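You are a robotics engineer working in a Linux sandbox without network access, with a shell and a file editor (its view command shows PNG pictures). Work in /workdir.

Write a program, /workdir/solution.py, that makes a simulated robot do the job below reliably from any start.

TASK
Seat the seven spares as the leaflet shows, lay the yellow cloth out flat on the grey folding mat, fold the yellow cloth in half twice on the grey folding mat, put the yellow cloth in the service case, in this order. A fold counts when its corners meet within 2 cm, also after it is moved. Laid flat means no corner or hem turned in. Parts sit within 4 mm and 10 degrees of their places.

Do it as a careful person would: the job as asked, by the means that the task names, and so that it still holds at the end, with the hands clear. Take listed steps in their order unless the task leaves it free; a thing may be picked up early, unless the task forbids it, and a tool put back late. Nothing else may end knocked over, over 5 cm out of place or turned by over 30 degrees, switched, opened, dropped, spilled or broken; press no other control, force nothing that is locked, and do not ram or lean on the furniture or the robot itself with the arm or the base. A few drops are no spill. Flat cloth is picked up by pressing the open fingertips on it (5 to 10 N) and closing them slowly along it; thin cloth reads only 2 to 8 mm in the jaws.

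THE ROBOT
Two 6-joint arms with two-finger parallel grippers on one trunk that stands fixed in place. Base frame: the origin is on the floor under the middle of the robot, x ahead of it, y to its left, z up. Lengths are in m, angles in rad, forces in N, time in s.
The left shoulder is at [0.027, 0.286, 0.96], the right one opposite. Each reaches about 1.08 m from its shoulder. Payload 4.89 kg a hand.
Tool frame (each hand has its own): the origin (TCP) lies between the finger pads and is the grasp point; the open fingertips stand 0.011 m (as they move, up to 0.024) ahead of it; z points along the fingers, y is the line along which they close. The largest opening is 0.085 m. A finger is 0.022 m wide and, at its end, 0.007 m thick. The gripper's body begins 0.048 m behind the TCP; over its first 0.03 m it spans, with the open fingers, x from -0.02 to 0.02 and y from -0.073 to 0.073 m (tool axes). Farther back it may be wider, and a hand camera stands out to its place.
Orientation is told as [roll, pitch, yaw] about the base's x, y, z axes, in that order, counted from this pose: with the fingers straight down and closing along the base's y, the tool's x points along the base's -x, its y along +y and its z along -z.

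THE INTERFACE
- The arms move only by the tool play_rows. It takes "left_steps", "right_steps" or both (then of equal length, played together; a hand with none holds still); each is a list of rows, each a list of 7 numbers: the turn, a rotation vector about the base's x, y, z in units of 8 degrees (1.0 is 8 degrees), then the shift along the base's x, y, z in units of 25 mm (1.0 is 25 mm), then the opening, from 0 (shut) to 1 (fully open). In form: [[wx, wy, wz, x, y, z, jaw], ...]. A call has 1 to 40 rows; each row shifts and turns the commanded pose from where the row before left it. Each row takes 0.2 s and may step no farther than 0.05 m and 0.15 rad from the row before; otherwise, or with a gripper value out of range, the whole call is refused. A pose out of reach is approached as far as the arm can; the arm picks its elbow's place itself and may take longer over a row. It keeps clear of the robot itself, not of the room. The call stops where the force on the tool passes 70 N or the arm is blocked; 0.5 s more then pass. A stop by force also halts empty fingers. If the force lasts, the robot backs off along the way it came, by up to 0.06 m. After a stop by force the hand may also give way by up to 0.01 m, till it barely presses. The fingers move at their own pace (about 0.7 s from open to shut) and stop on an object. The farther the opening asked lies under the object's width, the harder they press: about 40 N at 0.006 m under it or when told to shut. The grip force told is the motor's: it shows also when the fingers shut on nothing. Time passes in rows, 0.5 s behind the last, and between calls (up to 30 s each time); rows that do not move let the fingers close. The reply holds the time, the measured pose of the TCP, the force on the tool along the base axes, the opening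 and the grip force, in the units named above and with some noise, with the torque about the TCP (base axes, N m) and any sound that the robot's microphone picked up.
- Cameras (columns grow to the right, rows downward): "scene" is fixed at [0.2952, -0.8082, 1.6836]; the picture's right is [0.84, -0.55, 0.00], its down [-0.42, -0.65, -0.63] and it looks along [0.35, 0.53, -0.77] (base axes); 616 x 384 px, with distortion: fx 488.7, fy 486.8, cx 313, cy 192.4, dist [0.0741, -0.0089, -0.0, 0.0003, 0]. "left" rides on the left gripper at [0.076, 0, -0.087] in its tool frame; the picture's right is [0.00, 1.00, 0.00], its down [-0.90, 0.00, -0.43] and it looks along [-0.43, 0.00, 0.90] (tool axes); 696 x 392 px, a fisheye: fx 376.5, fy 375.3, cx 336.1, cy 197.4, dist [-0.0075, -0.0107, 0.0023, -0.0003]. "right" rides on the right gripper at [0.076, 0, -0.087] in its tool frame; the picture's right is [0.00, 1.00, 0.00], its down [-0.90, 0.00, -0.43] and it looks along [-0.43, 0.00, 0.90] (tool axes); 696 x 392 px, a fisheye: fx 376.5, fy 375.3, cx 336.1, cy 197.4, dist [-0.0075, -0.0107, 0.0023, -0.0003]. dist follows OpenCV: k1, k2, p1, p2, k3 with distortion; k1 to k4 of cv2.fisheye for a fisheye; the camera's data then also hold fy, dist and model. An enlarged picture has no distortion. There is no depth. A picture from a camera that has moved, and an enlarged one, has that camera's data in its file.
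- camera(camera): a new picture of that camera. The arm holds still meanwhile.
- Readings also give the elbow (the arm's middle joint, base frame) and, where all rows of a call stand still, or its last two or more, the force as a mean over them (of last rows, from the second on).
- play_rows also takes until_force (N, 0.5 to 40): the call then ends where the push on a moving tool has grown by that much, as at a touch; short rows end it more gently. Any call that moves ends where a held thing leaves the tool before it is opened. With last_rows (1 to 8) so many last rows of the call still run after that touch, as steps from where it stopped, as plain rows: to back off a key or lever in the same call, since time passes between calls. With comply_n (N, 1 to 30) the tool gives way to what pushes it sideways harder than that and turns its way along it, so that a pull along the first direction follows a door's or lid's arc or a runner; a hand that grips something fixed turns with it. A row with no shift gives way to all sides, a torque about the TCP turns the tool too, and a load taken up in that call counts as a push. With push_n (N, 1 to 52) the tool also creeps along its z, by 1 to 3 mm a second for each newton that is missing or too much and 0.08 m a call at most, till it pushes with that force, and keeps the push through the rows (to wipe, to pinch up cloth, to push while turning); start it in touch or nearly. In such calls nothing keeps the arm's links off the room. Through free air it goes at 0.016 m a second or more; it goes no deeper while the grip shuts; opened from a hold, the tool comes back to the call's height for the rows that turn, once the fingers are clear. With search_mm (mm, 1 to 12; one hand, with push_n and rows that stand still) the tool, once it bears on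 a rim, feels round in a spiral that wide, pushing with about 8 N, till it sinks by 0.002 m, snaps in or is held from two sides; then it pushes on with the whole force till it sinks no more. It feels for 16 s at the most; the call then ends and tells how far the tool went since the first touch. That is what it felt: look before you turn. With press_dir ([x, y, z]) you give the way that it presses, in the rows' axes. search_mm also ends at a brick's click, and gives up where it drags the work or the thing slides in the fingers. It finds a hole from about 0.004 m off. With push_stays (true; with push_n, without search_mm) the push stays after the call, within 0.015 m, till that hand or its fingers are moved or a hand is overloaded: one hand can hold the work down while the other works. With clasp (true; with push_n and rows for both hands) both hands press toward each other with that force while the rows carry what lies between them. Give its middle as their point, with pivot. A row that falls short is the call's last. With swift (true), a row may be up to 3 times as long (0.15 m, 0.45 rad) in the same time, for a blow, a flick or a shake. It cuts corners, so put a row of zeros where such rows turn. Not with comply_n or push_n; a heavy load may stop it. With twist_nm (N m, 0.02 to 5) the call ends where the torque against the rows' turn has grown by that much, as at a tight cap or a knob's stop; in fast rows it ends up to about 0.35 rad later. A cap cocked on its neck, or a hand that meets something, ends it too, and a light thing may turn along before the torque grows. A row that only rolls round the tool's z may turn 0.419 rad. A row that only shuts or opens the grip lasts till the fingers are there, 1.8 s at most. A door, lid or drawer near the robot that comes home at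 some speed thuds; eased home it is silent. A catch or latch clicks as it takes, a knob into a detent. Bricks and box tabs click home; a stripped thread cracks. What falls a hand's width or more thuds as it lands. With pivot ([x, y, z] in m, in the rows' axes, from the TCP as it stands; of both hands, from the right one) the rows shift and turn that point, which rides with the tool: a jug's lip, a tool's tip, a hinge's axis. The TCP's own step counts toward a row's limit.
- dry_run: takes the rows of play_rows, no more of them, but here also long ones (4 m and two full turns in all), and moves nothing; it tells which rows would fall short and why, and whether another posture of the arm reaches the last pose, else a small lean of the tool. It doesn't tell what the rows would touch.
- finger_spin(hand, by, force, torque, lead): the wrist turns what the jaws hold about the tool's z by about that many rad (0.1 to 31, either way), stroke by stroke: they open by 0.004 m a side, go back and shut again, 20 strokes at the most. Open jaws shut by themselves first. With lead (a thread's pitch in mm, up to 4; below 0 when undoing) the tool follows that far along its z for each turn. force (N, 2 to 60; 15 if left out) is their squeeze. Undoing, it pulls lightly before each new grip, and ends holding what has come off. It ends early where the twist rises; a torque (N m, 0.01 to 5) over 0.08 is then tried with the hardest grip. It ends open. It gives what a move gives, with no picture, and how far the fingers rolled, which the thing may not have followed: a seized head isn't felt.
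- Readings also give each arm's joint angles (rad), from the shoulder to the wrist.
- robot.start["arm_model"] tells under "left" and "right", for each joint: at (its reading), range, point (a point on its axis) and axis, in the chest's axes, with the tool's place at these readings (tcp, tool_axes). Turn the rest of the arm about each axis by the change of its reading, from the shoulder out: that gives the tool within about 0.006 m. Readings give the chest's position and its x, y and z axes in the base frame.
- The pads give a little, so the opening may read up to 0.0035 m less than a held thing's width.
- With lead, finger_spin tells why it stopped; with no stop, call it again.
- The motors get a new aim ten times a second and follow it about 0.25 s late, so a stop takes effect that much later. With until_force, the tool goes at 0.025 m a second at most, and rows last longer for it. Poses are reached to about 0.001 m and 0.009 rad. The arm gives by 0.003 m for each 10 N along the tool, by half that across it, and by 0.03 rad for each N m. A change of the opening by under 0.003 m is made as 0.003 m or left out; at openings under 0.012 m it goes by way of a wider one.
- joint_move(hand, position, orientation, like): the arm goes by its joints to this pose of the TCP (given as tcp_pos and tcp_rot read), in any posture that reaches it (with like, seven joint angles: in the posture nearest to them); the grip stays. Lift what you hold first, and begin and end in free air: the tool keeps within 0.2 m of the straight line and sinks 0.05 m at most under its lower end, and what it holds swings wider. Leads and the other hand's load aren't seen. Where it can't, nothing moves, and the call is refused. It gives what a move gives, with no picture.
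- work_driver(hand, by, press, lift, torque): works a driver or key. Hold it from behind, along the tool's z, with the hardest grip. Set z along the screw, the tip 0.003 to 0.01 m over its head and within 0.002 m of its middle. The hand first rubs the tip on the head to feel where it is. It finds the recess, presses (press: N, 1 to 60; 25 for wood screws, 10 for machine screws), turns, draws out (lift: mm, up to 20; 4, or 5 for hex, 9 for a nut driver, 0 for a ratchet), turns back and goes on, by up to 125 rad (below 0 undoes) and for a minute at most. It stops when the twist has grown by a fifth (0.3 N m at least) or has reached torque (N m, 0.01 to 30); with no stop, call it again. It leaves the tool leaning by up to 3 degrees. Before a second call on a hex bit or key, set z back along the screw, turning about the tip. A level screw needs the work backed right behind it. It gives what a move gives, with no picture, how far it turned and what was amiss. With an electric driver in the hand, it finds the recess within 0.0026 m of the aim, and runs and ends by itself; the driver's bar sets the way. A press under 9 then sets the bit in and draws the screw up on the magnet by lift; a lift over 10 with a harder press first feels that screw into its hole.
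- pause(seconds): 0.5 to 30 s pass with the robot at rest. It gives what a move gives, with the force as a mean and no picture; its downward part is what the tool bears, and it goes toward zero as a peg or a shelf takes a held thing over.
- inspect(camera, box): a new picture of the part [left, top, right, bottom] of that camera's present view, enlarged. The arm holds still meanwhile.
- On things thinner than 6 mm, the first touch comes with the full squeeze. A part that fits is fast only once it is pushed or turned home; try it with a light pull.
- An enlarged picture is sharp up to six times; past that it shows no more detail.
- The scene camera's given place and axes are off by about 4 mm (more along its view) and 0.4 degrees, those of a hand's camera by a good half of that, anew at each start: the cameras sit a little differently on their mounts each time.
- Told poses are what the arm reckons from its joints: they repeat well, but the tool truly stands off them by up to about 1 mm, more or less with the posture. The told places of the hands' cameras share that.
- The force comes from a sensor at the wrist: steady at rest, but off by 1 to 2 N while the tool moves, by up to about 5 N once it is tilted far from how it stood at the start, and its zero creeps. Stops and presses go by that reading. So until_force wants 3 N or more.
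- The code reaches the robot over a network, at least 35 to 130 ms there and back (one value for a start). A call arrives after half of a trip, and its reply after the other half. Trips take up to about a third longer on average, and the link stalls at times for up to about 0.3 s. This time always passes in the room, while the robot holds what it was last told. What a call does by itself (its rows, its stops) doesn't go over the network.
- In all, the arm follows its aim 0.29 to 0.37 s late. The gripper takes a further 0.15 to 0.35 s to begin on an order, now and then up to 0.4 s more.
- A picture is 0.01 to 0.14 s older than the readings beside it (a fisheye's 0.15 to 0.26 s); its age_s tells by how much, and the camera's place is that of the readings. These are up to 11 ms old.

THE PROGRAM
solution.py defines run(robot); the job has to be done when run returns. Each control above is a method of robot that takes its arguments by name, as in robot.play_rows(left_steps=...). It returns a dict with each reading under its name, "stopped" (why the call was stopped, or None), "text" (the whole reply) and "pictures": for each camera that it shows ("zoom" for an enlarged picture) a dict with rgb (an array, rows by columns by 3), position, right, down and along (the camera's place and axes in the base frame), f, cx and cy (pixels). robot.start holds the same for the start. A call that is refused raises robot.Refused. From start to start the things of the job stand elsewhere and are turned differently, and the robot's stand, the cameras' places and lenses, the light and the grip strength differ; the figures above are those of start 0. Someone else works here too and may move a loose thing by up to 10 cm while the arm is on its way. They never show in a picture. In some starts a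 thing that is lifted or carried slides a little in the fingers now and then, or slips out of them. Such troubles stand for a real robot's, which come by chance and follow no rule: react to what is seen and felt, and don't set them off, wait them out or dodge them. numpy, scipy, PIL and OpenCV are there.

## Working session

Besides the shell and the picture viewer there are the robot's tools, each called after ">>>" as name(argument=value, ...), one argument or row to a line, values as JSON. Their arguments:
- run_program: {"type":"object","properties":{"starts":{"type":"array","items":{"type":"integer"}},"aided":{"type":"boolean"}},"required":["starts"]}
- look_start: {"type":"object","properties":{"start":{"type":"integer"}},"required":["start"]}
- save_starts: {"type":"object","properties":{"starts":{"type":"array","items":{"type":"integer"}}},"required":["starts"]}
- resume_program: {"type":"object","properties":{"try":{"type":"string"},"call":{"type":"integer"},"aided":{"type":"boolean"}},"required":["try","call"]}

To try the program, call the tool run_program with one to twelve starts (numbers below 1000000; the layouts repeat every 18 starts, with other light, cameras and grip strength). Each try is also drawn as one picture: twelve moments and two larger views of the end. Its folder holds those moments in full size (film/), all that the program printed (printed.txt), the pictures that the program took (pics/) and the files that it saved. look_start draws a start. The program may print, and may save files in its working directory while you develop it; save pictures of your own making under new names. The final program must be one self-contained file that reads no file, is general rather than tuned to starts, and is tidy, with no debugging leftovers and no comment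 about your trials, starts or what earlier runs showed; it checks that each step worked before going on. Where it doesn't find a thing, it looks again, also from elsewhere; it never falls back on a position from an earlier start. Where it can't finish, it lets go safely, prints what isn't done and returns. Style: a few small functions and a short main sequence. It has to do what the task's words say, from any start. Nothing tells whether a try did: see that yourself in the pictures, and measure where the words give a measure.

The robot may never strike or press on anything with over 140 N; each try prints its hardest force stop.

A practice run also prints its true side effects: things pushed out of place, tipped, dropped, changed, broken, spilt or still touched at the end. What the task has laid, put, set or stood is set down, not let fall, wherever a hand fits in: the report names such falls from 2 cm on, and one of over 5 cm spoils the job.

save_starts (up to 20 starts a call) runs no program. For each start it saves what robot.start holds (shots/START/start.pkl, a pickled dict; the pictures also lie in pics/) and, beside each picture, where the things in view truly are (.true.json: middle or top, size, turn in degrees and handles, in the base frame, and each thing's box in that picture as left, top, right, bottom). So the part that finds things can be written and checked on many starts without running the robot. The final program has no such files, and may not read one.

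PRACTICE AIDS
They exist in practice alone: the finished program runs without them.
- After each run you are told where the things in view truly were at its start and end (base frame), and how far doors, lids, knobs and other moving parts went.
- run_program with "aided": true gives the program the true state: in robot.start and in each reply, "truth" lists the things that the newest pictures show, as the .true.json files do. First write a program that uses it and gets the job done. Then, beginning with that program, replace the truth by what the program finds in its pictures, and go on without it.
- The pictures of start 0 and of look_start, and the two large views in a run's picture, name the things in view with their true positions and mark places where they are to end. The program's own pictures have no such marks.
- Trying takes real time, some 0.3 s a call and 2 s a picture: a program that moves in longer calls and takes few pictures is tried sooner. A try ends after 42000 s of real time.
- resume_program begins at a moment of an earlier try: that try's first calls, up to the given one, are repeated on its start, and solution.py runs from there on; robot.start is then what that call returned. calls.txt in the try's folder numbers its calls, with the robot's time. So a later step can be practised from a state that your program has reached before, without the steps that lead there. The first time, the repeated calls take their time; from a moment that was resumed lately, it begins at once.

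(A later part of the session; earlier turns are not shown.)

```bash
cd /workdir; cat src/e_flat.py
```

```text
# ---------------------------------------------------------------- handling the cloth

BITE = 0.037
PATIENCE = 2700
CAP = [1500]  #D


def cloth_place(scene):
    """Where the flat cloth's middle is to be: on the mat, a little toward where both arms reach best."""
    far_off = not reaches('left', np.r_[scene.mat[:2] + [0.1, 0], TABLE + 0.06], 0)
    return scene.mat[:2] + ([-0.024, 0.02] if far_off else [np.clip(0.3 * (0.6 - scene.mat[0]), -0.012, 0.012), 0])


def far_yaws(scene):
    """The hands' yaws at the far hem. Where the right one must lean, its camera is turned away from the case."""
    return dict(left=-90, right=90 if reaches('right', np.r_[cloth_place(scene) + [0.12, -0.085], TABLE + 0.05], 90, 6) else -90)


def outward(tip, yaw):
    """The way along the line of the fingers that leads out of the cloth at a tip."""
    return np.sign(along(yaw + 90) @ tip.out) * along(yaw + 90)


def finger_goal(hand, inside, z, opening, slant, tip, yaw, pitch=0):
    """The goal with the outer fingertip inside a tip of the cloth, the lower one z over the mat and the hand slanted outward.
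    The slant gives way to the trunk and to the arm's reach."""
    out = outward(tip, yaw)
    side = out @ along(yaw + 90)
    if (slant * out)[0] < -5:
        slant = np.clip(slant, *np.array([-1, 1]) * np.interp(tip.at[0] - inside * out[0], [0.37, 0.47], [18, 45]))
    toward = np.sign(along(yaw) @ (tip.at - ARM_ROOT[hand][:2]))
    slants = np.linspace(slant, np.clip(slant, -10, 10), 20)
    for pitch, slant in [(pitch, less) for less in slants] + [(pitch + toward * more, slants[-1]) for more in range(51)]:
        frame = axes(yaw, pitch, -side * slant)
        middle = tip.at - out * (inside + opening / 2 * np.cos(np.radians(slant)))
        rise = z + (opening / 2 + 0.007) * abs(frame[2, 1]) + 0.008 * abs(frame[2, 0])
        point = np.r_[middle, MAT_TOP + rise] - frame[:, 2] * tip_ahead(opening)
        if reaches(hand, point + [0, 0, 0.025], yaw, pitch, -side * slant):
            break
    return dict(p=point, yaw=yaw, tilt=(pitch, -side * slant), w=opening)


def fingers(grips, inside, z, opening=0, slant=0, **leg):
    """A leg of finger goals for grips, which give each hand its tip, its yaw and perhaps a pitch."""
    return {**{hand: finger_goal(hand, inside, z, opening, slant, *grip) for hand, grip in grips.items()}, **leg}


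def each(hands, n=None, **goal):
    return {**dict.fromkeys(hands, goal), 'n': n} if n else dict.fromkeys(hands, goal)


def has_cloth(arms, *hands):
    return all(arms.jaw[hand] == 0 and arms.width(hand) > 0.0009 for hand in hands)


def hand_yaw(hand, tip, usual, scene, beyond=0):
    """The yaw that closes the fingers most nearly across a tip, near the usual one, and what it costs in awkwardness.
    The hand needs room, also a little beyond the tip, and no finger may be drawn against the mat's edge."""
    points, at = obstacles(scene), tip.at + beyond * tip.out

    def cost(yaw):
        out, pitch = outward(tip, yaw), abs(lean(hand, np.r_[at, MAT_TOP + 0.05], yaw, level=True)[0])
        room = clearance(at - 0.015 * out, yaw, 0.042, MAT_TOP, scene)
        camera = norm(points - [*at - 0.076 * along(yaw), TABLE + 0.11 - 0.0015 * pitch]).min()
        snags = off_mat(tip.at + 0.007 * out, scene) > 0 and off_mat(tip.at - 0.03 * out, scene) < 0.01
        return (abs(wrap(yaw - 90 - heading(tip.out), 180)) / 30 + max(0, abs(yaw - usual) - 75) / 30 + max(0, pitch - 20) / 5
                + 9 * (room < 0.003 or camera < 0.035 or snags or at[0] < scene.brink + 0.015))

    yaws = -35 * SIDE[hand] + wrap(heading(tip.out) + np.arange(0, 360, 15) + 35 * SIDE[hand])
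    return min((cost(yaw), yaw) for yaw in yaws if abs(yaw + 35 * SIDE[hand]) < 145)[::-1]


def hover(arms, goals):
    """Bring hands from wherever they are to 5 cm over their goals; tells whether they got there."""
    far = {hand: norm((arms.pos(hand) - goal['p'])[:2]) > 0.06 for hand, goal in goals.items()}
    rise = {hand: dict(by=[0, 0, max(0, TABLE + 0.06 + 0.1 * far[hand] - arms.pos(hand)[2])]) for hand in goals}
    high = [{hand: dict(goals[hand], by=[0, 0, 0.14]) for hand in goals if far[hand]}] * any(far.values())
    return arms.move(rise, *high, {hand: dict(goal, by=[0, 0, 0.05]) for hand, goal in goals.items()})


def close_along(arms, hands, *legs):
    """Press the fingertips on the cloth and shut them along it by way of the legs; shut them anew on a pleat that gave way."""
    arms.move(each(hands, 4), *legs, each(hands, w=0), push_n=7)
    if 'passed its limit' in str(arms.reading['stopped']):
        arms.move(each(hands, w=0.04), each(hands, 3, by=[0, 0, 0.03]))
        return
    if arms.reading['stopped'] and min(map(arms.width, hands)) > 0.016:
        arms.jaw.update({hand: arms.width(hand) for hand in hands})
        arms.move(each(hands, 2), each(hands, 5, w=0.014), each(hands, w=0), push_n=7)
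    if arms.reading['stopped']:
        arms.move(each(hands, w=0), push_n=7)
    for _ in range(3):
        loose = [hand for hand in hands if arms.width(hand) > 0.004 and arms.reading[hand + '_finger_force'] < 12]
        arms.say('tighten', *loose)  #D
        if loose:
            arms.move({hand: dict(w=arms.width(hand) + 0.003) for hand in loose}, each(loose, w=0), each(loose, 2), push_n=7)


def pinch(arms, grips, bite=BITE, thick=0.0012):
    """Pinch the cloth at its edge: one finger presses on it while the other, down on the mat, ploughs the edge up against that one."""
    def jaws(opening, z=0.003, **leg):
        slant = min(17, np.degrees(thick / (opening + 0.007)))
        return fingers(empty, bite - opening, z, opening, slant, **leg)

    wide = bite + 0.002 + thick
    for _ in range(3):
        empty = {hand: grip for hand, grip in grips.items() if not has_cloth(arms, hand)}
        if not hover(arms, jaws(wide)):
            return False
        empty = {hand: (edge_near(arms, hand, tip), yaw) for hand, (tip, yaw) in empty.items()}
        if any(tip is None for tip, _ in empty.values()):
            return False
        arms.move(jaws(wide, 0.03))
        arms.move(jaws(wide, 0.009, step=0.005), jaws(wide, step=0.0021), until_force=8)
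        if any(arms.pos(hand)[2] > goal['p'][2] + 0.012 for hand, goal in jaws(wide).items()):
            log('   LANDED HIGH')  #D
            arms.move(each(empty, 2, by=[0, 0, 0.04]))
            return False
        close_along(arms, empty, *[jaws(opening, n=2) for opening in np.linspace(wide, 0.015, 4)[1:]])
        arms.say('shut', *empty)  #D
        arms.move(each(empty, 2, by=[0, 0, 0.02 if thick < 0.002 else 0.01]))
        arms.say('pinch', *empty)  #D
        if has_cloth(arms, *grips):
            return True
    return False


def gather(arms, grips):
    """Pinch up a ridge of cloth across each tip; tells whether all hands hold one.
    The fingertips come down toward the hems, to sweep a curled one outward."""
    def at(back, z, **leg):
        moved = {hand: (tip._replace(at=tip.at + back * unit(middle - tip.at)), *rest) for hand, (tip, *rest) in empty.items()}
        return fingers(moved, -0.021, z, 0.042, **leg)

    middle = np.mean([tip.at for tip, *_ in grips.values()], 0)
    for _ in range(3):
        empty = {hand: grip for hand, grip in grips.items() if not has_cloth(arms, hand)}
        if not hover(arms, at(0, 0.004)):
            return False
        arms.move(at(0.015, 0.022, step=0.015), at(0.015, 0.012, n=2), at(0.003, 0.005, n=4), at(0, 0.004, n=1), until_force=15)
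        close_along(arms, empty, each(empty, 7, w=0.014))
        arms.move(each(empty, 3, by=[0, 0, 0.02]))
        arms.say('gathered', *empty)  #D
        if has_cloth(arms, *grips):
            return True
    return False


def release(arms):
    """Lower whatever holds the cloth to the table, open it and lift it clear."""
    for hand in HANDS:
        if arms.jaw[hand] == 0:
            if has_cloth(arms, hand) and arms.pos(hand)[2] > TABLE + 0.05:
                arms.go(hand, dict(p=[*arms.pos(hand)[:2], TABLE + 0.04]), step=0.005, until_force=4)
            arms.go(hand, dict(w=0.04), dict(by=[0, 0, 0.06]))


def visit(arms, scene, tips):
    """For each tip that can be got at, a grip of the nearer hand, with the other one out of its way."""
    for tip in sorted(tips, key=lambda tip: (tip.at[1] > scene.mat[1] - 0.05, heading(tip.out))):
        hand = 'left' if tip.at[1] > scene.mat[1] - 0.05 else 'right'
        yaw, cost = hand_yaw(hand, tip, arms.angles(hand)[0], scene, 0.01)
        log('   visit', hand, tip.at, round(heading(tip.out)), round(tip.flaw * 1000), round(yaw), round(cost, 1))  #D
        if cost < 6:
            stand_by(arms, HANDS[hand == 'left'], scene)
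            yield {hand: (tip, yaw)}, tip.flaw


def iron(arms, grip, depth):
    """Pin the cloth with one finger, skim outward with the other and press it down on what is turned up."""
    def spread(opening, z=0.002, skim=0.004, **leg):
        return fingers(grip, pin - opening, z, opening, -np.degrees(skim / (opening + 0.007)), **leg)

    pin = np.clip(depth + 0.04, 0.06, 0.09)
    if hover(arms, spread(0.016)):
        arms.move(spread(0.016, 0.015, step=0.02), spread(0.016, n=3))
        strokes = [spread(opening, n=3) for opening in np.linspace(0.016, pin - 0.012, 5)[1:]]
        arms.move(each(grip, 3), *strokes, each(grip, 2), spread(pin - 0.012, skim=0, n=4), each(grip, 3), push_n=6)
        arms.move(each(grip, 3, by=[0, 0, 0.05]))


def uncurl(arms, grip, height, pile=0):
    """Bend a raised corner the other way: press its tip down and push it back a little, so that the cloth behind it arches.
    A single layer stretches outward as it goes down; one that lies on a pile of others hardly does."""
    def at(more, z, opening=0.026, **leg):
        return fingers(grip, inside + more, z + pile, opening + pile, **leg)

    inside, push = 0.003 if pile else 0.004 - 0.6 * height, np.clip(height, 0.007, 0.012)
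    if hover(arms, at(0.02, 0)):
        arms.move(at(0.02, 0.02, n=2), at(0.016, 0.012, n=2), at(0.002, 0.005, n=4), at(0, 0.004, n=1))
        arms.move(each(grip, 4), at(push, 0.003, 0.026 - push, n=4), each(grip, 4), push_n=6)
        arms.move(each(grip, 3, by=[0, 0, 0.05]))


# ---------------------------------------------------------------- laying the cloth flat

def trail(arms, scene, hand):
    """Let the cloth hang from one hand and draw it out along the mat; tells whether it is still held."""
    def at(y, z):
        return dict(p=[scene.mat[0] - 0.03, scene.mat[1] + y, z], yaw=0)

    here = arms.pos(hand)
    arms.go(hand, dict(p=[*(here[:2] + at(-0.12, 0)['p'][:2]) / 2, TABLE + 0.36]), at(-0.17, TABLE + 0.43), step=0.04)
    if has_cloth(arms, hand):
        arms.go(hand, at(-0.05, TABLE + 0.36), at(0.22, TABLE + 0.08), at(0.28, TABLE + 0.035), step=0.035)
    arms.say('trailed', hand)  #D
    return has_cloth(arms, hand) and arms.pos(hand)[1] > scene.mat[1] + 0.26


def pluck(arms, scene, cloth):
    """Where no corner can be got at, pinch the cloth up farther inside, lift it clear and draw it out along the mat."""
    def room(at):
        inside = cv2.pointPolygonTest(np.float32(cloth.outline), tuple(at), True)
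        return min(clearance(at, 0, 0.042, MAT_TOP, scene), inside, abs(off_mat(at, scene)) - 0.025)

    at = max((cloth.outline[::15] + cloth.outline.mean(0)) / 2, key=room)
    hand = 'left' if at[1] > scene.mat[1] - 0.1 else 'right'
    stand_by(arms, HANDS[hand == 'left'], scene)
    log('   pluck', hand, at, room(at))  #D
    if room(at) > 0.003 and gather(arms, {hand: (Tip(at, along(90)), 0)}):
        arms.go(hand, dict(by=[0, 0, 0.2]), step=0.02)
        trail(arms, scene, hand)
    release(arms)


def lay(arms, scene, by_corners):
    """Spread the cloth between both hands, let it hang before the table, draw it over the edge onto the mat and let go."""
    start, span = (arms.pos('left') + arms.pos('right'))[:2] / 2, (arms.pos('left') - arms.pos('right'))[:2]
    yaws = dict(left=-90, right=90) if by_corners else far_yaws(scene)
    width, turn = norm(span), wrap(heading(span) - 90)
    edge, (x, y) = scene.brink, cloth_place(scene)

    def both(x, z, y=y, skew=0):
        return {hand: dict(p=[*[x, y] + side * along(90 + skew) * width / 2, TABLE + z], yaw=yaws[hand]) for hand, side in SIDE.items()}

    legs = []
    for part in 0.25, 0.5, 0.75, 1:
        at = start + part * ([edge + 0.1, y] - start)
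        legs.append(both(at[0], min(0.34, 0.06 + 0.4 * part), at[1], (1 - part) * turn))
        for hand in HANDS:
            legs[-1][hand]['yaw'] += (1 - part) * (arms.angles(hand)[0] - yaws[hand])
    arms.move(*legs, step=0.04)
    log('   span before %.3f' % width)  #D
    width = max(width, 0.3) if by_corners else width + 0.015
    arms.move(both(edge + 0.1, 0.34), step=0.005, until_force=3)
    arms.say('taut', *HANDS)  #D
    width = arms.pos('left')[1] - arms.pos('right')[1] - 0.005
    log('   span %.3f' % width)  #D
    if has_cloth(arms, *HANDS):
        arms.move(both(edge - 0.04, 0.33), both(edge - 0.04, 0.14))
        arms.move(both(edge + 0.05, 0.08 if by_corners else 0.1), step=0.04)
    if by_corners:
        end, short = x + CLOTH / 2 - np.clip((CLOTH - width) / 2, 0.012, 0.035), both(x + 0.035, 0.05)
        yaws = dict(left=-45, right=45)
        arms.move(dict(short, step=0.035), both(end, 0.04), step=0.02)
    else:
        hems = {hand: (Tip(np.array([x + CLOTH / 2, y + side * width / 2]), along(0)), yaws[hand]) for hand, side in SIDE.items()}
        arms.move(fingers(hems, 0.1, 0.08, step=0.03), fingers(hems, BITE, 0.05, step=0.015))
        arms.move(each(HANDS, w=OPEN), each(HANDS, 3), each(HANDS, 3, by=[0.02, 0, 0.02]))
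    arms.say('laid', *HANDS)  #D


def roomy(scene):
    """Whether the trunk leaves room to slant the hands toward it at the table's edge."""
    return scene.brink > 0.35


def overhang(scene):
    """How far a hem is to stand out over the table's edge."""
    return 0.018 if roomy(scene) else 0.016


def hem_grip(left, right, scene):
    """Each hand's y and pitch on the near hem: the wrists keep apart, and away from the left shoulder."""
    splay, away = np.clip(200 * (0.2 - left + right), 0, 25), np.clip(150 * (left - 0.12), 0, 15)
    if not roomy(scene):
        splay = 100 * (0.235 - left + right)
        away = splay + 200 * (left - 0.125)
    return dict(left=(left, splay - away), right=(right, splay + away))


def on_hem(grip, x, z, slant, opening=0, shift=0, **leg):
    """A leg with both hands closing along x and slanted toward the robot, the nearer fingertips at x and z over the table."""
    cos, sin = along(slant)
    for hand, (y, pitch) in grip.items():
        yaw, roll = -90 * SIDE[hand], slant * SIDE[hand]
        tip = [x, y + shift, TABLE + z] + opening / 2 * np.array([cos, 0, sin]) - 0.011 * abs(along(pitch)[1]) * np.array([sin, 0, -cos])
        leg[hand] = dict(p=tip - tip_ahead(opening) * axes(yaw, pitch, roll)[:, 2], yaw=yaw, tilt=(pitch, roll), w=opening)
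    return leg


def least_slant(grip, x, shift, wanted):
    """The slant nearest to the wanted one with which both hands reach x."""
    return next((slant for slant in range(wanted, 50) if all(reaches(hand, goal['p'], goal['yaw'], *goal['tilt'])
                                                             for hand, goal in on_hem(grip, x, 0.04, slant, 0, shift).items())), 50)


def take_faces(arms, scene, grip, thinnest=0, thickest=0.02):
    """Scoop up the hem that overhangs the table's edge and grip it by its faces, which does not crease it.
    Gives the hands' slant, or None if they do not both hold as much cloth as they should."""
    def at(x, z, opening=OPEN, less=0, **leg):
        return on_hem(grip, scene.brink + x, max(z, 0.006 - opening * along(slant - less)[1]), slant - less, opening, **leg)

    def before(z):
        return at(-hang - 0.025, z, less=7)

    hang = overhang(scene)
    hover(arms, on_hem(grip, scene.brink, 0.03, 0, OPEN))
    for slant in range(60, 0, -4):
        if arms.can(before(0.03), before(-0.03), at(-0.005, -0.03), at(-0.001, 0.006, 0.004)):
            break
    arms.move(before(0.03), before(-0.03), step=0.025)
    arms.move(at(-0.005, -0.03), step=0.012, until_force=8)
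    arms.say('under', *HANDS)  #D
    arms.move(at(-0.005, -0.024, n=2), at(-0.0025 - hang / 4, -0.013, n=3), at(-0.003, 0.002, n=4),
              *[at(-0.003, 0.002, opening, n=5) for opening in (0.06, 0.035, 0.014)], at(0.017 - hang, 0.0065, 0.004, n=1),
              each(HANDS, w=0), each(HANDS, 2))
    arms.say('faces%d' % slant, *HANDS)  #D
    if has_cloth(arms, *HANDS) and all(thinnest < arms.width(hand) < thickest for hand in HANDS):
        return slant
    arms.move(at(-0.01, -0.009, 0.035, n=4), each(HANDS, 3), before(-0.03), before(0.05), step=0.02)
    return None


def slide_out(arms, scene, hems, hang):
    """Press on the cloth just inside two places of its hem and push them out over the table's edge; gives them as then seen."""
    span, middle = hems['left'].at - hems['right'].at, (hems['left'].at + hems['right'].at) / 2
    aside = np.clip(middle[1] - scene.mat[1], -0.01, 0.03) if roomy(scene) else -0.02
    goal = np.array([scene.brink - hang, scene.mat[1] + aside])
    pitches = hem_grip(goal[1] + norm(span) / 2, goal[1] - norm(span) / 2, scene)

    def grips(part):
        pose = np.r_[middle + part * (goal - middle), (1 - part) * (heading(span) - 90)]
        return {hand: (Tip(placed([0, side * norm(span) / 2], pose), along(pose[2] + 180)), pose[2] - 90 * side, pitches[hand][1])
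                for hand, side in SIDE.items()}

    if not hover(arms, fingers(grips(0), 0.025, 0.004, 0.016)):
        return None
    arms.move(fingers(grips(0), 0.025, 0.015, 0.016, step=0.02), fingers(grips(0), 0.025, 0.004, 0.016, n=3))
    arms.move(each(HANDS, 4), *[fingers(grips(part), 0.025, 0.004, 0.016, step=0.015) for part in (1 / 3, 2 / 3, 1)], each(HANDS, 2), push_n=5)
    arms.say('slid', *HANDS)  #D
    arms.move(each(HANDS, 3, by=[0, 0, 0.06]))
    seen = {hand: edge_near(arms, hand, tip, lowest=True) for hand, (tip, *_) in grips(1).items()}
    log('   overhang', [tip and round((scene.brink - tip.at[0]) * 1000) for tip in seen.values()], [[round((scene.brink - c[0]) * 1000), round((c[2] - 0.741) * 1000)] for t in arms.thing('yellow cloth') for c in t['own_corners'] if c[0] < scene.brink + 0.05])  #D
    return seen if all(seen.values()) else None


def turn_over(arms, scene, hems):
    """Take the near hem by its faces, let the cloth hang before the table and draw it onto the mat, other side up.
    At the far end the hands are pitched less, so that the right camera passes over the seated spares."""
    edge, hang, (x, y) = scene.brink, overhang(scene), cloth_place(scene)
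    for goal in hang + 0.002, hang, hang - 0.004, hang - 0.008:
        hems = slide_out(arms, scene, hems, goal)
        if not hems:
            return False
        grip = hem_grip(hems['left'].at[1], hems['right'].at[1], scene)
        slant = all(-0.011 < edge - tip.at[0] - hang < 0.008 for tip in hems.values()) and take_faces(arms, scene, grip)
        if slant:
            break
    else:
        return False

    def at(x, z, slant=0, **leg):
        return on_hem(grip, x, z, slant, shift=shift, **leg)

    shift, end = y - (grip['left'][0] + grip['right'][0]) / 2, x + CLOTH / 2 - 0.012
    arms.move(on_hem(grip, edge + 0.03, 0.1, slant, step=0.02), at(edge + 0.08, 0.2, slant / 2), at(edge + 0.08, 0.3), step=0.035)
    arms.say('hung', *HANDS)  #D
    if has_cloth(arms, *HANDS):
        arms.move(at(edge - 0.04, 0.29), at(edge - 0.04, 0.12), at(edge + 0.05, 0.08), step=0.04)
    grip = {hand: (place, pitch + SIDE[hand] * max(0, grip['right'][1] - 12)) for hand, (place, pitch) in grip.items()}
    slant = least_slant(grip, end, shift, 0)
    arms.move(at(end - 0.06, 0.06, slant, step=0.03), at(end, 0.018, slant), step=0.015)
    arms.say('laid', *HANDS)  #D
    arms.move(each(HANDS, w=0.06), each(HANDS, 3), each(HANDS, 3, by=[0, 0, 0.04]))
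    return True


def near_hem(cloth):
    """A place for each hand on a straight hem that faces the robot; None if there is no such hem.
    It is close to a corner that lies open, and leaves one that is turned in free to fall out."""
    ends = []
    for a, b in permutations(cloth.tips, 2):
        span, hem = a.at - b.at, np.roll(cloth.outline, -a.index, 0)[:(b.index - a.index) % len(cloth.outline)]
        bow = abs(cross(hem - b.at, unit(span))).max()
        if 0.24 < norm(span) < 0.29 and abs(wrap(heading(span) - 90)) < 40 and bow < 0.018 and a.flaw + b.flaw < 5:
            ends.append((a.flaw + b.flaw + bow / 0.008, a.at, b.at))
    if cloth.area > 0.85:
        ends = [(0, *corners_of(cloth)[[3, 0]])]
    if not ends:
        return None
    _, left, right = min(ends, key=lambda end: end[0])
    inside = [0.021 if any(tip.flaw < 2 and norm(tip.at - end) < 0.012 for tip in cloth.tips) else 0.04 for end in (left, right)]
    return dict(left=hem_at(left, right, inside[0] / norm(left - right)), right=hem_at(left, right, 1 - inside[1] / norm(left - right)))


def hem_pair(hems, scene):
    """Grips to pinch the hem at these places, or None if the hands cannot get there."""
    turn = heading(hems['left'].at - hems['right'].at) - 90
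    fits = {hand: hand_yaw(hand, tip, far_yaws(scene)[hand] + turn, scene) for hand, tip in hems.items()}
    return {hand: (tip, fits[hand][0]) for hand, tip in hems.items()} if max(cost for _, cost in fits.values()) < 3 else None


def best_pair(cloth, scene, failed):
    """Grips at the two tips most like neighbouring corners, or None."""
    pairs = []
    for a, b in permutations(cloth.tips, 2):
        span = a.at - b.at
        if 0.18 < norm(span) < 0.3 and abs(wrap(heading(span) - 80)) < 90:
            beyond = cross(span, cloth.outline.mean(0) - b.at) < 0
            first, second = (a, b) if beyond else (b, a)
            hem = np.roll(cloth.outline, -first.index, 0)[:(second.index - first.index) % len(cloth.outline)]
            cost = a.flaw + b.flaw + max(0, abs(norm(span) - CLOTH) - 0.005) / 0.015 + abs(wrap(heading(span) - 90)) / 60
            cost += abs(cross(hem - b.at, unit(span))).max() / 0.015 + 4 * (tries_at(a.at, failed) + tries_at(b.at, failed))
            pairs.append((cost + (not beyond), len(pairs), dict(left=a, right=b), heading(span)))
    for cost, _, tips, way in sorted(pairs)[:4]:
        fits = {hand: hand_yaw(hand, tip, way - 180 * (hand == 'left'), scene) for hand, tip in tips.items()}
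        log('   pair %.1f' % cost, tips['left'].at, tips['right'].at, fits)  #D
        if max(cost for _, cost in fits.values()) < 3:
            return {hand: (tip, fits[hand][0]) for hand, tip in tips.items()}
    return None


def best_corner(cloth, scene, last, failed):
    """A grip for one hand at the likeliest corner, far from the last grip if there was one, or None."""
    grips = []
    for tip in cloth.tips:
        hand = 'left' if tip.at[1] > scene.mat[1] - 0.2 and norm(tip.at - ARM_ROOT['left'][:2]) < norm(tip.at - ARM_ROOT['right'][:2]) + 0.15 else 'right'
        yaw, cost = hand_yaw(hand, tip, 0, scene)
        if cost < 8:
            cost += tip.flaw - sum(norm(tip.at - place) for place in last) / 0.02 + 9 * tries_at(tip.at, failed)
            grips.append((cost, len(grips), {hand: (tip, yaw)}))
    log('   corner', grips and min(grips))  #D
    return min(grips)[2] if grips else None


def neighbour(arms, scene):
    """With the cloth trailing from a corner in the left hand, a grip for the right at the next corner or the hem near it, or None."""
    held = arms.pos('left')[:2]
    cloth = see_cloth(arms, scene, held - [0, 0.2], 'right', 1)
    if cloth is None or norm(cloth.outline - held).max() < 0.3:
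        return None
    reach = norm(cloth.outline - held)
    axis, ring = unit(cloth.outline[reach.argmax()] - held), np.flatnonzero(abs(reach - 0.26) < 0.02)
    widest = ring[abs(cross(cloth.outline[ring] - held, axis)).argmax()]
    hem = hem_at(*cloth.outline.take([widest - 8, widest + 8], 0, mode='wrap'), 0.5)._replace(flaw=1.5)
    tip = min([hem] + [tip for tip in cloth.tips if 0.21 < norm(tip.at - held) < 0.28], key=lambda tip: tip.flaw)
    yaw, cost = hand_yaw('right', tip, heading(held - tip.at), scene)
    log('   neighbour', tip, yaw, cost)  #D
    return {'right': (tip, yaw)} if cost < 4 else None


def in_place(cloth, scene):
    """Whether the cloth lies about square on the mat and within its edges."""
    corners = local(corners_of(cloth), scene.mat)
    return abs(corners).max() < 0.176 and abs(wrap(heading(corners[1] - corners[0]))) < 10


def lies_flat(cloth, scene):
    whole = abs(sides_of(corners_of(cloth)) - CLOTH - 0.003).max() < 0.011
    return whole and in_place(cloth, scene) and clean_corners(cloth) and not flaws(cloth, 0.018)


def smooth(arms, scene, cloth):
    """Iron out what is turned in on the open cloth and flatten its raised corners; gives the cloth as it then lies."""
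    turned_in = flaws(cloth, 0.012, seams(cloth))
    if 0 < len(turned_in) <= 8:
        for job in visit(arms, scene, turned_in):
            iron(arms, *job)
        cloth = find_cloth(arms, scene, cloth_place(scene))
    for _ in range(2):
        raised = [tip for tip in corner_tips(arms, scene, cloth) if tip.flaw > 0.005]
        if not raised:
            break
        for job in visit(arms, scene, raised):
            uncurl(arms, *job)
        cloth = find_cloth(arms, scene, cloth_place(scene))
    return cloth


def flatten(arms, scene, at):
    """Lay the cloth out flat on the mat: take it up by ever better corners until it is open, then smooth both its sides."""
    last, failed, areas, turns = [], [], [0], 0
    for _ in range(30):
        if arms.reading['clock'] > CAP[0]: break  #D
        if arms.reading['clock'] > PATIENCE:
            break
        cloth = find_cloth(arms, scene, at)
        at = cloth_place(scene)
        if turns and cloth.area > 0.86 and in_place(cloth, scene):
            cloth = smooth(arms, scene, cloth)
            log('SMOOTH', turns, arms.n, round(arms.reading['clock'])); truth_gaps(arms)  #D
            if turns >= 2 and lies_flat(cloth, scene):
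                return cloth
        gaining = cloth.area > 0.55 and (len(areas) < 3 or cloth.area > min(0.9 + 0.2 * (len(areas) > 7), max(areas[:-1]) + 0.04))
        hems = gaining and len(failed) < 2 and near_hem(cloth)
        if hems and not failed and all(abs(tip.at[1] - scene.mat[1]) < 0.165 for tip in hems.values()):
            if turn_over(arms, scene, hems):
                last, areas, turns = [], areas + [cloth.area], turns + 1
            else:
                failed.append(hems['left'].at)
            continue
        hem = hems and cloth.area > 0.85 and hem_pair(hems, scene)
        grips = hem or gaining and best_pair(cloth, scene, failed) or best_corner(cloth, scene, last, failed)
        if not grips or floor_at(cloth.outline.mean(0), scene) > MAT_TOP:
            pluck(arms, scene, cloth)
            last, failed, areas, turns = [], [], [0], 0
            continue
        if len(grips) == 1:
            stand_by(arms, HANDS['left' in grips], scene)
        if not pinch(arms, grips):
            failed += [tip.at for hand, (tip, _) in grips.items() if not has_cloth(arms, hand)]
            release(arms)
            stand_by(arms, 'left', scene)
            scene.case = find_case(arms, scene.filled, scene.case)
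        elif len(grips) == 2:
            lay(arms, scene, not hem)
            last, failed, areas, turns = [], [], areas + [cloth.area], 2 if hem else 0
        else:
            last, failed, areas, turns = [arms.pos(hand)[:2] for hand in grips if trail(arms, scene, hand)], [], [0], 0
            grips = has_cloth(arms, 'left') and neighbour(arms, scene)
            if grips and pinch(arms, grips):
                lay(arms, scene, True)
                last = []
        release(arms)
    raise Unfinished('the cloth could not be laid flat')
```

```bash
cd /workdir; cat src/f_fold.py; cat src/g_main.py
```

```text
# ---------------------------------------------------------------- folding and stowing the cloth

def drape(arms, scene, grips, near):
    """Lift the cloth by the ridge that both hands hold, so that its halves hang together, and draw it down toward the left.
    Its hems land on the table; only then is its near end, which reaches near beyond the right hand, drawn out over the edge."""
    span = grips['left'][0].at - grips['right'][0].at
    start = grips['right'][0].at + span / 2
    end = np.array([scene.brink - overhang(scene) + norm(span) / 2 + near, scene.mat[1] + np.clip(0.03 - 0.3 * scene.mat[1], -0.005, 0.03)])

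    def ridge(middle, turn=0):
        return {hand: (Tip(middle + SIDE[hand] * norm(span) / 2 * along(turn), along(turn + 90)), turn, pitch)
                for hand, (_, _, pitch) in grips.items()}

    crease, early = ridge(end), ridge(end + [0.014, 0])
    arms.move(fingers(ridge(start, heading(span)), 0, 0.15, step=0.015), fingers(early, 0.195, 0.15, 0, 25), step=0.02)
    arms.say('up', *HANDS)  #D
    if has_cloth(arms, *HANDS):
        path = (0.175, 0.135, 25, 0.014), (0.127, 0.1, 25, 0.014), (0.09, 0.068, 25, 0.014), (0.055, 0.04, 32, 0.011), (0.023, 0.014, 45, 0)
        arms.move(*[fingers(ridge(end + [x, 0]), inside, z, 0, slant) for inside, z, slant, x in path], step=0.015)
        arms.say('draped', *HANDS)  #D
        arms.move(fingers(crease, 0.023, 0.014, 0.04, 45, n=4), each(HANDS, 5), fingers(crease, -0.014, 0.014, 0.04, 45, n=5),
                  each(HANDS, 3), fingers(crease, -0.014, 0.06, 0.04, 20))


def fold_once(arms, scene, cloth):
    """Fold the flat cloth along its middle line from far to near; its near end comes to lie just over the table's edge."""
    near_right, far_right, far_left, near_left = corners_of(cloth)
    far, near = (far_right + far_left) / 2, (near_right + near_left) / 2
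    yaw = heading(far - near)
    for part in np.linspace(0.04, 0.11, 8):
        pitch = lean('left', np.r_[hem_at(far, near, part).at, MAT_TOP + 0.06], yaw, level=True)[0]
        if pitch <= 3:
            break
    log('   far grip', part, pitch)  #D
    grips = dict(left=(hem_at(far, near, part), yaw, pitch), right=(hem_at(far, near, 0.96), yaw, pitch))
    if gather(arms, grips):
        drape(arms, scene, grips, 0.04 * CLOTH)


def fold_again(arms, scene, cloth):
    """Take both layers of the doubled cloth's near end by their faces and lay them on its far end."""
    near_right, far_right, _, near_left = corners_of(cloth)
    grip = hem_grip(near_left[1] - 0.022, near_right[1] + 0.016, scene)
    slant = take_faces(arms, scene, grip, 0.0018, 0.005)
    if slant:
        edge, shift, end = scene.brink, far_right[1] - near_right[1], far_right[0] - 0.021
        middle, last = (edge + end) / 2, least_slant(grip, end, shift, -20)
        path = ((edge + 0.012, 0.035, slant), (edge + 0.05, 0.08, 0.6 * slant), (middle, 0.1, 0.2 * slant),
                (middle + 0.055, 0.075, last / 3), (end - 0.02, 0.04, 0.7 * last), (end, 0.014, last))
        arms.move(*[on_hem(grip, *pose, 0, shift * (pose[0] - edge) / (end - edge)) for pose in path], step=0.012)
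        arms.say('over', *HANDS)  #D
        arms.move(each(HANDS, w=0.06), each(HANDS, 3), each(HANDS, 3, by=[0, 0, 0.05]))


def stow(arms, scene, cloth):
    """Pinch all four hems together, not far from the corners, and draw the cloth over the case's wall into its large compartment."""
    stand_by(arms, 'left', scene)
    scene.case = find_case(arms, scene.filled, scene.case)
    tip, bite = hem_at(*corners_of(cloth)[:2], 0.54), 0.047
    grip = {'right': (tip, heading(tip.out) + 90)}
    goal = {'right': (Tip(placed([-0.054, -0.072], scene.case), along(scene.case[2] - 90)), scene.case[2])}
    if pinch(arms, grip, bite, 0.005):
        arms.move(fingers(grip, bite - 0.012, 0.04), fingers(goal, 0.16, 0.04), fingers(goal, bite - 0.007, 0.035), step=0.012)
        arms.say('stowed', 'right')  #D
        arms.move(fingers(goal, bite, 0.014, n=4), each(goal, 2), fingers(goal, bite - 0.02, 0.014, 0.04, n=4), each(goal, 4),
                  each(goal, 6, by=[0, 0, 0.06]))


def open_corner(arms, scene, cloth):
    """The topmost of the twice folded cloth's corners, from a second and slanting view; its flaw is its height."""
    corner, middle = corners_of(cloth)[1], cloth.outline.mean(0)
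    out = unit(corner - middle)
    stand_by(arms, 'left', scene)
    other = trace(arms.view('right', np.r_[corner, CLOTH_TOP], 0.1, 0.13, heading(out), 27, back=0.07), middle, 0.14, scene)
    if other: pickle.dump((small(cloth.pic), small(other.pic), arms.thing('yellow cloth')), open('oc_%03d.pkl' % arms.n, 'wb'))  #D
    tip = raised_tip((cloth, other), out) if other else Tip(corner, out, 0.02)
    log('   OPEN CORNER', tip and round(tip.flaw * 1000)); truth_gaps(arms)  #D
    return tip


def close_corner(arms, scene, cloth):
    """Press the twice folded cloth's corners together while the top one stands up; gives the cloth, and whether they then meet."""
    for limit in 0.013, 0.015, 0.016, 0.017:
        tip = open_corner(arms, scene, cloth)
        yaw, cost = hand_yaw('right', tip, 45, scene)
        if tip.flaw < limit or limit == 0.017 or cost > 6:
            return cloth, tip.flaw < 0.017
        log('   PRESS', yaw, cost)  #D
        uncurl(arms, {'right': (tip, yaw)}, tip.flaw, 0.004)
        cloth = find_cloth(arms, scene, cloth.outline.mean(0))


def has_shape(cloth, deep, across, slack=0.012):
    """Whether the cloth covers just the rectangle that it should: layers that are out of line stand out of it."""
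    misses = sides_of(corners_of(cloth)) - [deep, across, deep, across]
    log('   SHAPE', (misses * 1000).round(1), 'fill %.3f' % (cloth.area * CLOTH ** 2 / (across * deep)), 'tips', np.round([tip.flaw for tip in cloth.tips], 1), 'seams', len(seams(cloth, 0.012)), (norm(seams(cloth, 0.012) - corners_of(cloth)[1]) < 0.06).sum())  #D
    return abs(misses).max() < slack and cloth.area * CLOTH ** 2 > (deep - slack) * (across - slack)


def even_top(cloth):
    """Whether the top layer reaches the outline all round, above all at the open corner."""
    marks = seams(cloth, 0.012)
    return len(marks) < 1500 and (norm(marks - corners_of(cloth)[1]) < 0.06).sum() < 75


def folds_seen(cloth, scene):
    """How often the cloth lies neatly folded: 0, 1 or 2 times on the mat, 3 for twice in the case; None if in no such way."""
    if cloth.area < 0.4 and abs(local(cloth.outline, scene.case) + [0.059, 0]).max() < 0.095:
        return 3 if has_shape(cloth, 0.14, 0.14, 0.02) and even_top(cloth) else None
    if cloth.area < 0.4:
        return 2 if in_place(cloth, scene) and has_shape(cloth, 0.14, 0.14) and even_top(cloth) else None
    if cloth.area < 0.7:
        log('   hang', ((scene.brink - corners_of(cloth)[[0, 3], 0]) * 1000).round())  #D
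        ready = abs(scene.brink - corners_of(cloth)[[0, 3], 0] - overhang(scene)).max() < 0.01
        return 1 if has_shape(cloth, 0.276, 0.139) and clean_corners(cloth, 0.013) and ready else None
    return 0 if lies_flat(cloth, scene) else None


def pack_cloth(arms, scene):
    """Flatten, fold twice and stow the cloth. A step that changed nothing is repeated; after one that spoilt it, all begins anew."""
    at, ends = placed([0, 0.28], scene.mat), ([-0.1, -0.05], [-0.03, -0.05])
    for _ in range(5):
        cloth, stage = flatten(arms, scene, at), 0
        log('FLAT', arms.n, round(arms.reading['clock'])); truth_gaps(arms)  #D
        for _ in range(7):
            (fold_once, fold_again, stow)[stage](arms, scene, cloth)
            release(arms)
            cloth, closed = find_cloth(arms, scene, placed(ends[stage], scene.mat) if stage < 2 else placed([-0.059, 0], scene.case)), True
            if stage and cloth.area < 0.3:
                cloth, closed = close_corner(arms, scene, cloth)
            seen, at = folds_seen(cloth, scene) if closed else None, cloth.outline.mean(0)
            log(('FOLD1', 'FOLD2', 'STOW')[stage], seen, arms.n, round(arms.reading['clock'])); truth_gaps(arms)  #D
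            if SNAP: sideview(arms, np.r_[at, 0.75], 'f%d' % stage, 0.15 if stage == 0 else 0.1)  #D
            if seen not in (stage, stage + 1):
                break
            if seen == 3:
                return
            stage = seen
    raise Unfinished('the cloth could not be folded and stowed')
SNAP = 1; P = SimpleNamespace(hang=0.018, x1=-0.007)  #D


def truth_gaps(arms):  #D
    for t in arms.thing('yellow cloth'):  #D
        C = np.array(t['own_corners']); P = (0, 1), (2, 3), (1, 2), (3, 0), (0, 2), (1, 3)  #D
        log('   GAPS', [round(norm(C[i] - C[j]) * 1000) for i, j in P], '2d', [round(norm((C[i] - C[j])[:2]) * 1000) for i, j in P], 'z', ((C[:, 2] - 0.743) * 1000).round(), t['lies_open'])  #D


def close_up(arms, cloth, ks, tag):  #D
    h = 'left' if arms.pos('left')[2] > arms.pos('right')[2] else 'right'  #D
    for k in ks:  #D
        at = corners_of(cloth)[k]; pic = arms.look(h, np.r_[at, 0.748], 0.05)  #D
        pickle.dump((pic, at, corners_of(cloth), arms.thing('yellow cloth')), open('cu_%03d_%s_%d.pkl' % (arms.n, tag, k), 'wb'))  #D


# ---------------------------------------------------------------- the job

def clear_away(arms):
    """Set down whatever is still held and take both hands clear."""
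    release(arms)
    for hand in HANDS:
        arms.park(hand)


def run(robot):
    arms, left_to_do = Arms(robot), 'the spares and the cloth'
    try:
        scene = survey(arms)
        pickle.dump((scene.mat, scene.leaflet, scene.case, arms.mount), open('scene.pkl', 'wb'))  #D
        while scene.filled < len(POCKETS):
            seat_next(arms, scene)
        left_to_do = 'the cloth'
        pack_cloth(arms, scene)
        print('Done: the spares are seated and the folded cloth is in the case.')
    except (Unfinished, robot.Refused) as trouble:
        print(f'Not done: {left_to_do} ({trouble}).')
        log('not done', trouble)  #D
    except Exception:  #D
        import traceback; log(traceback.format_exc()); print('BUG')  #D
    clear_away(arms)
```

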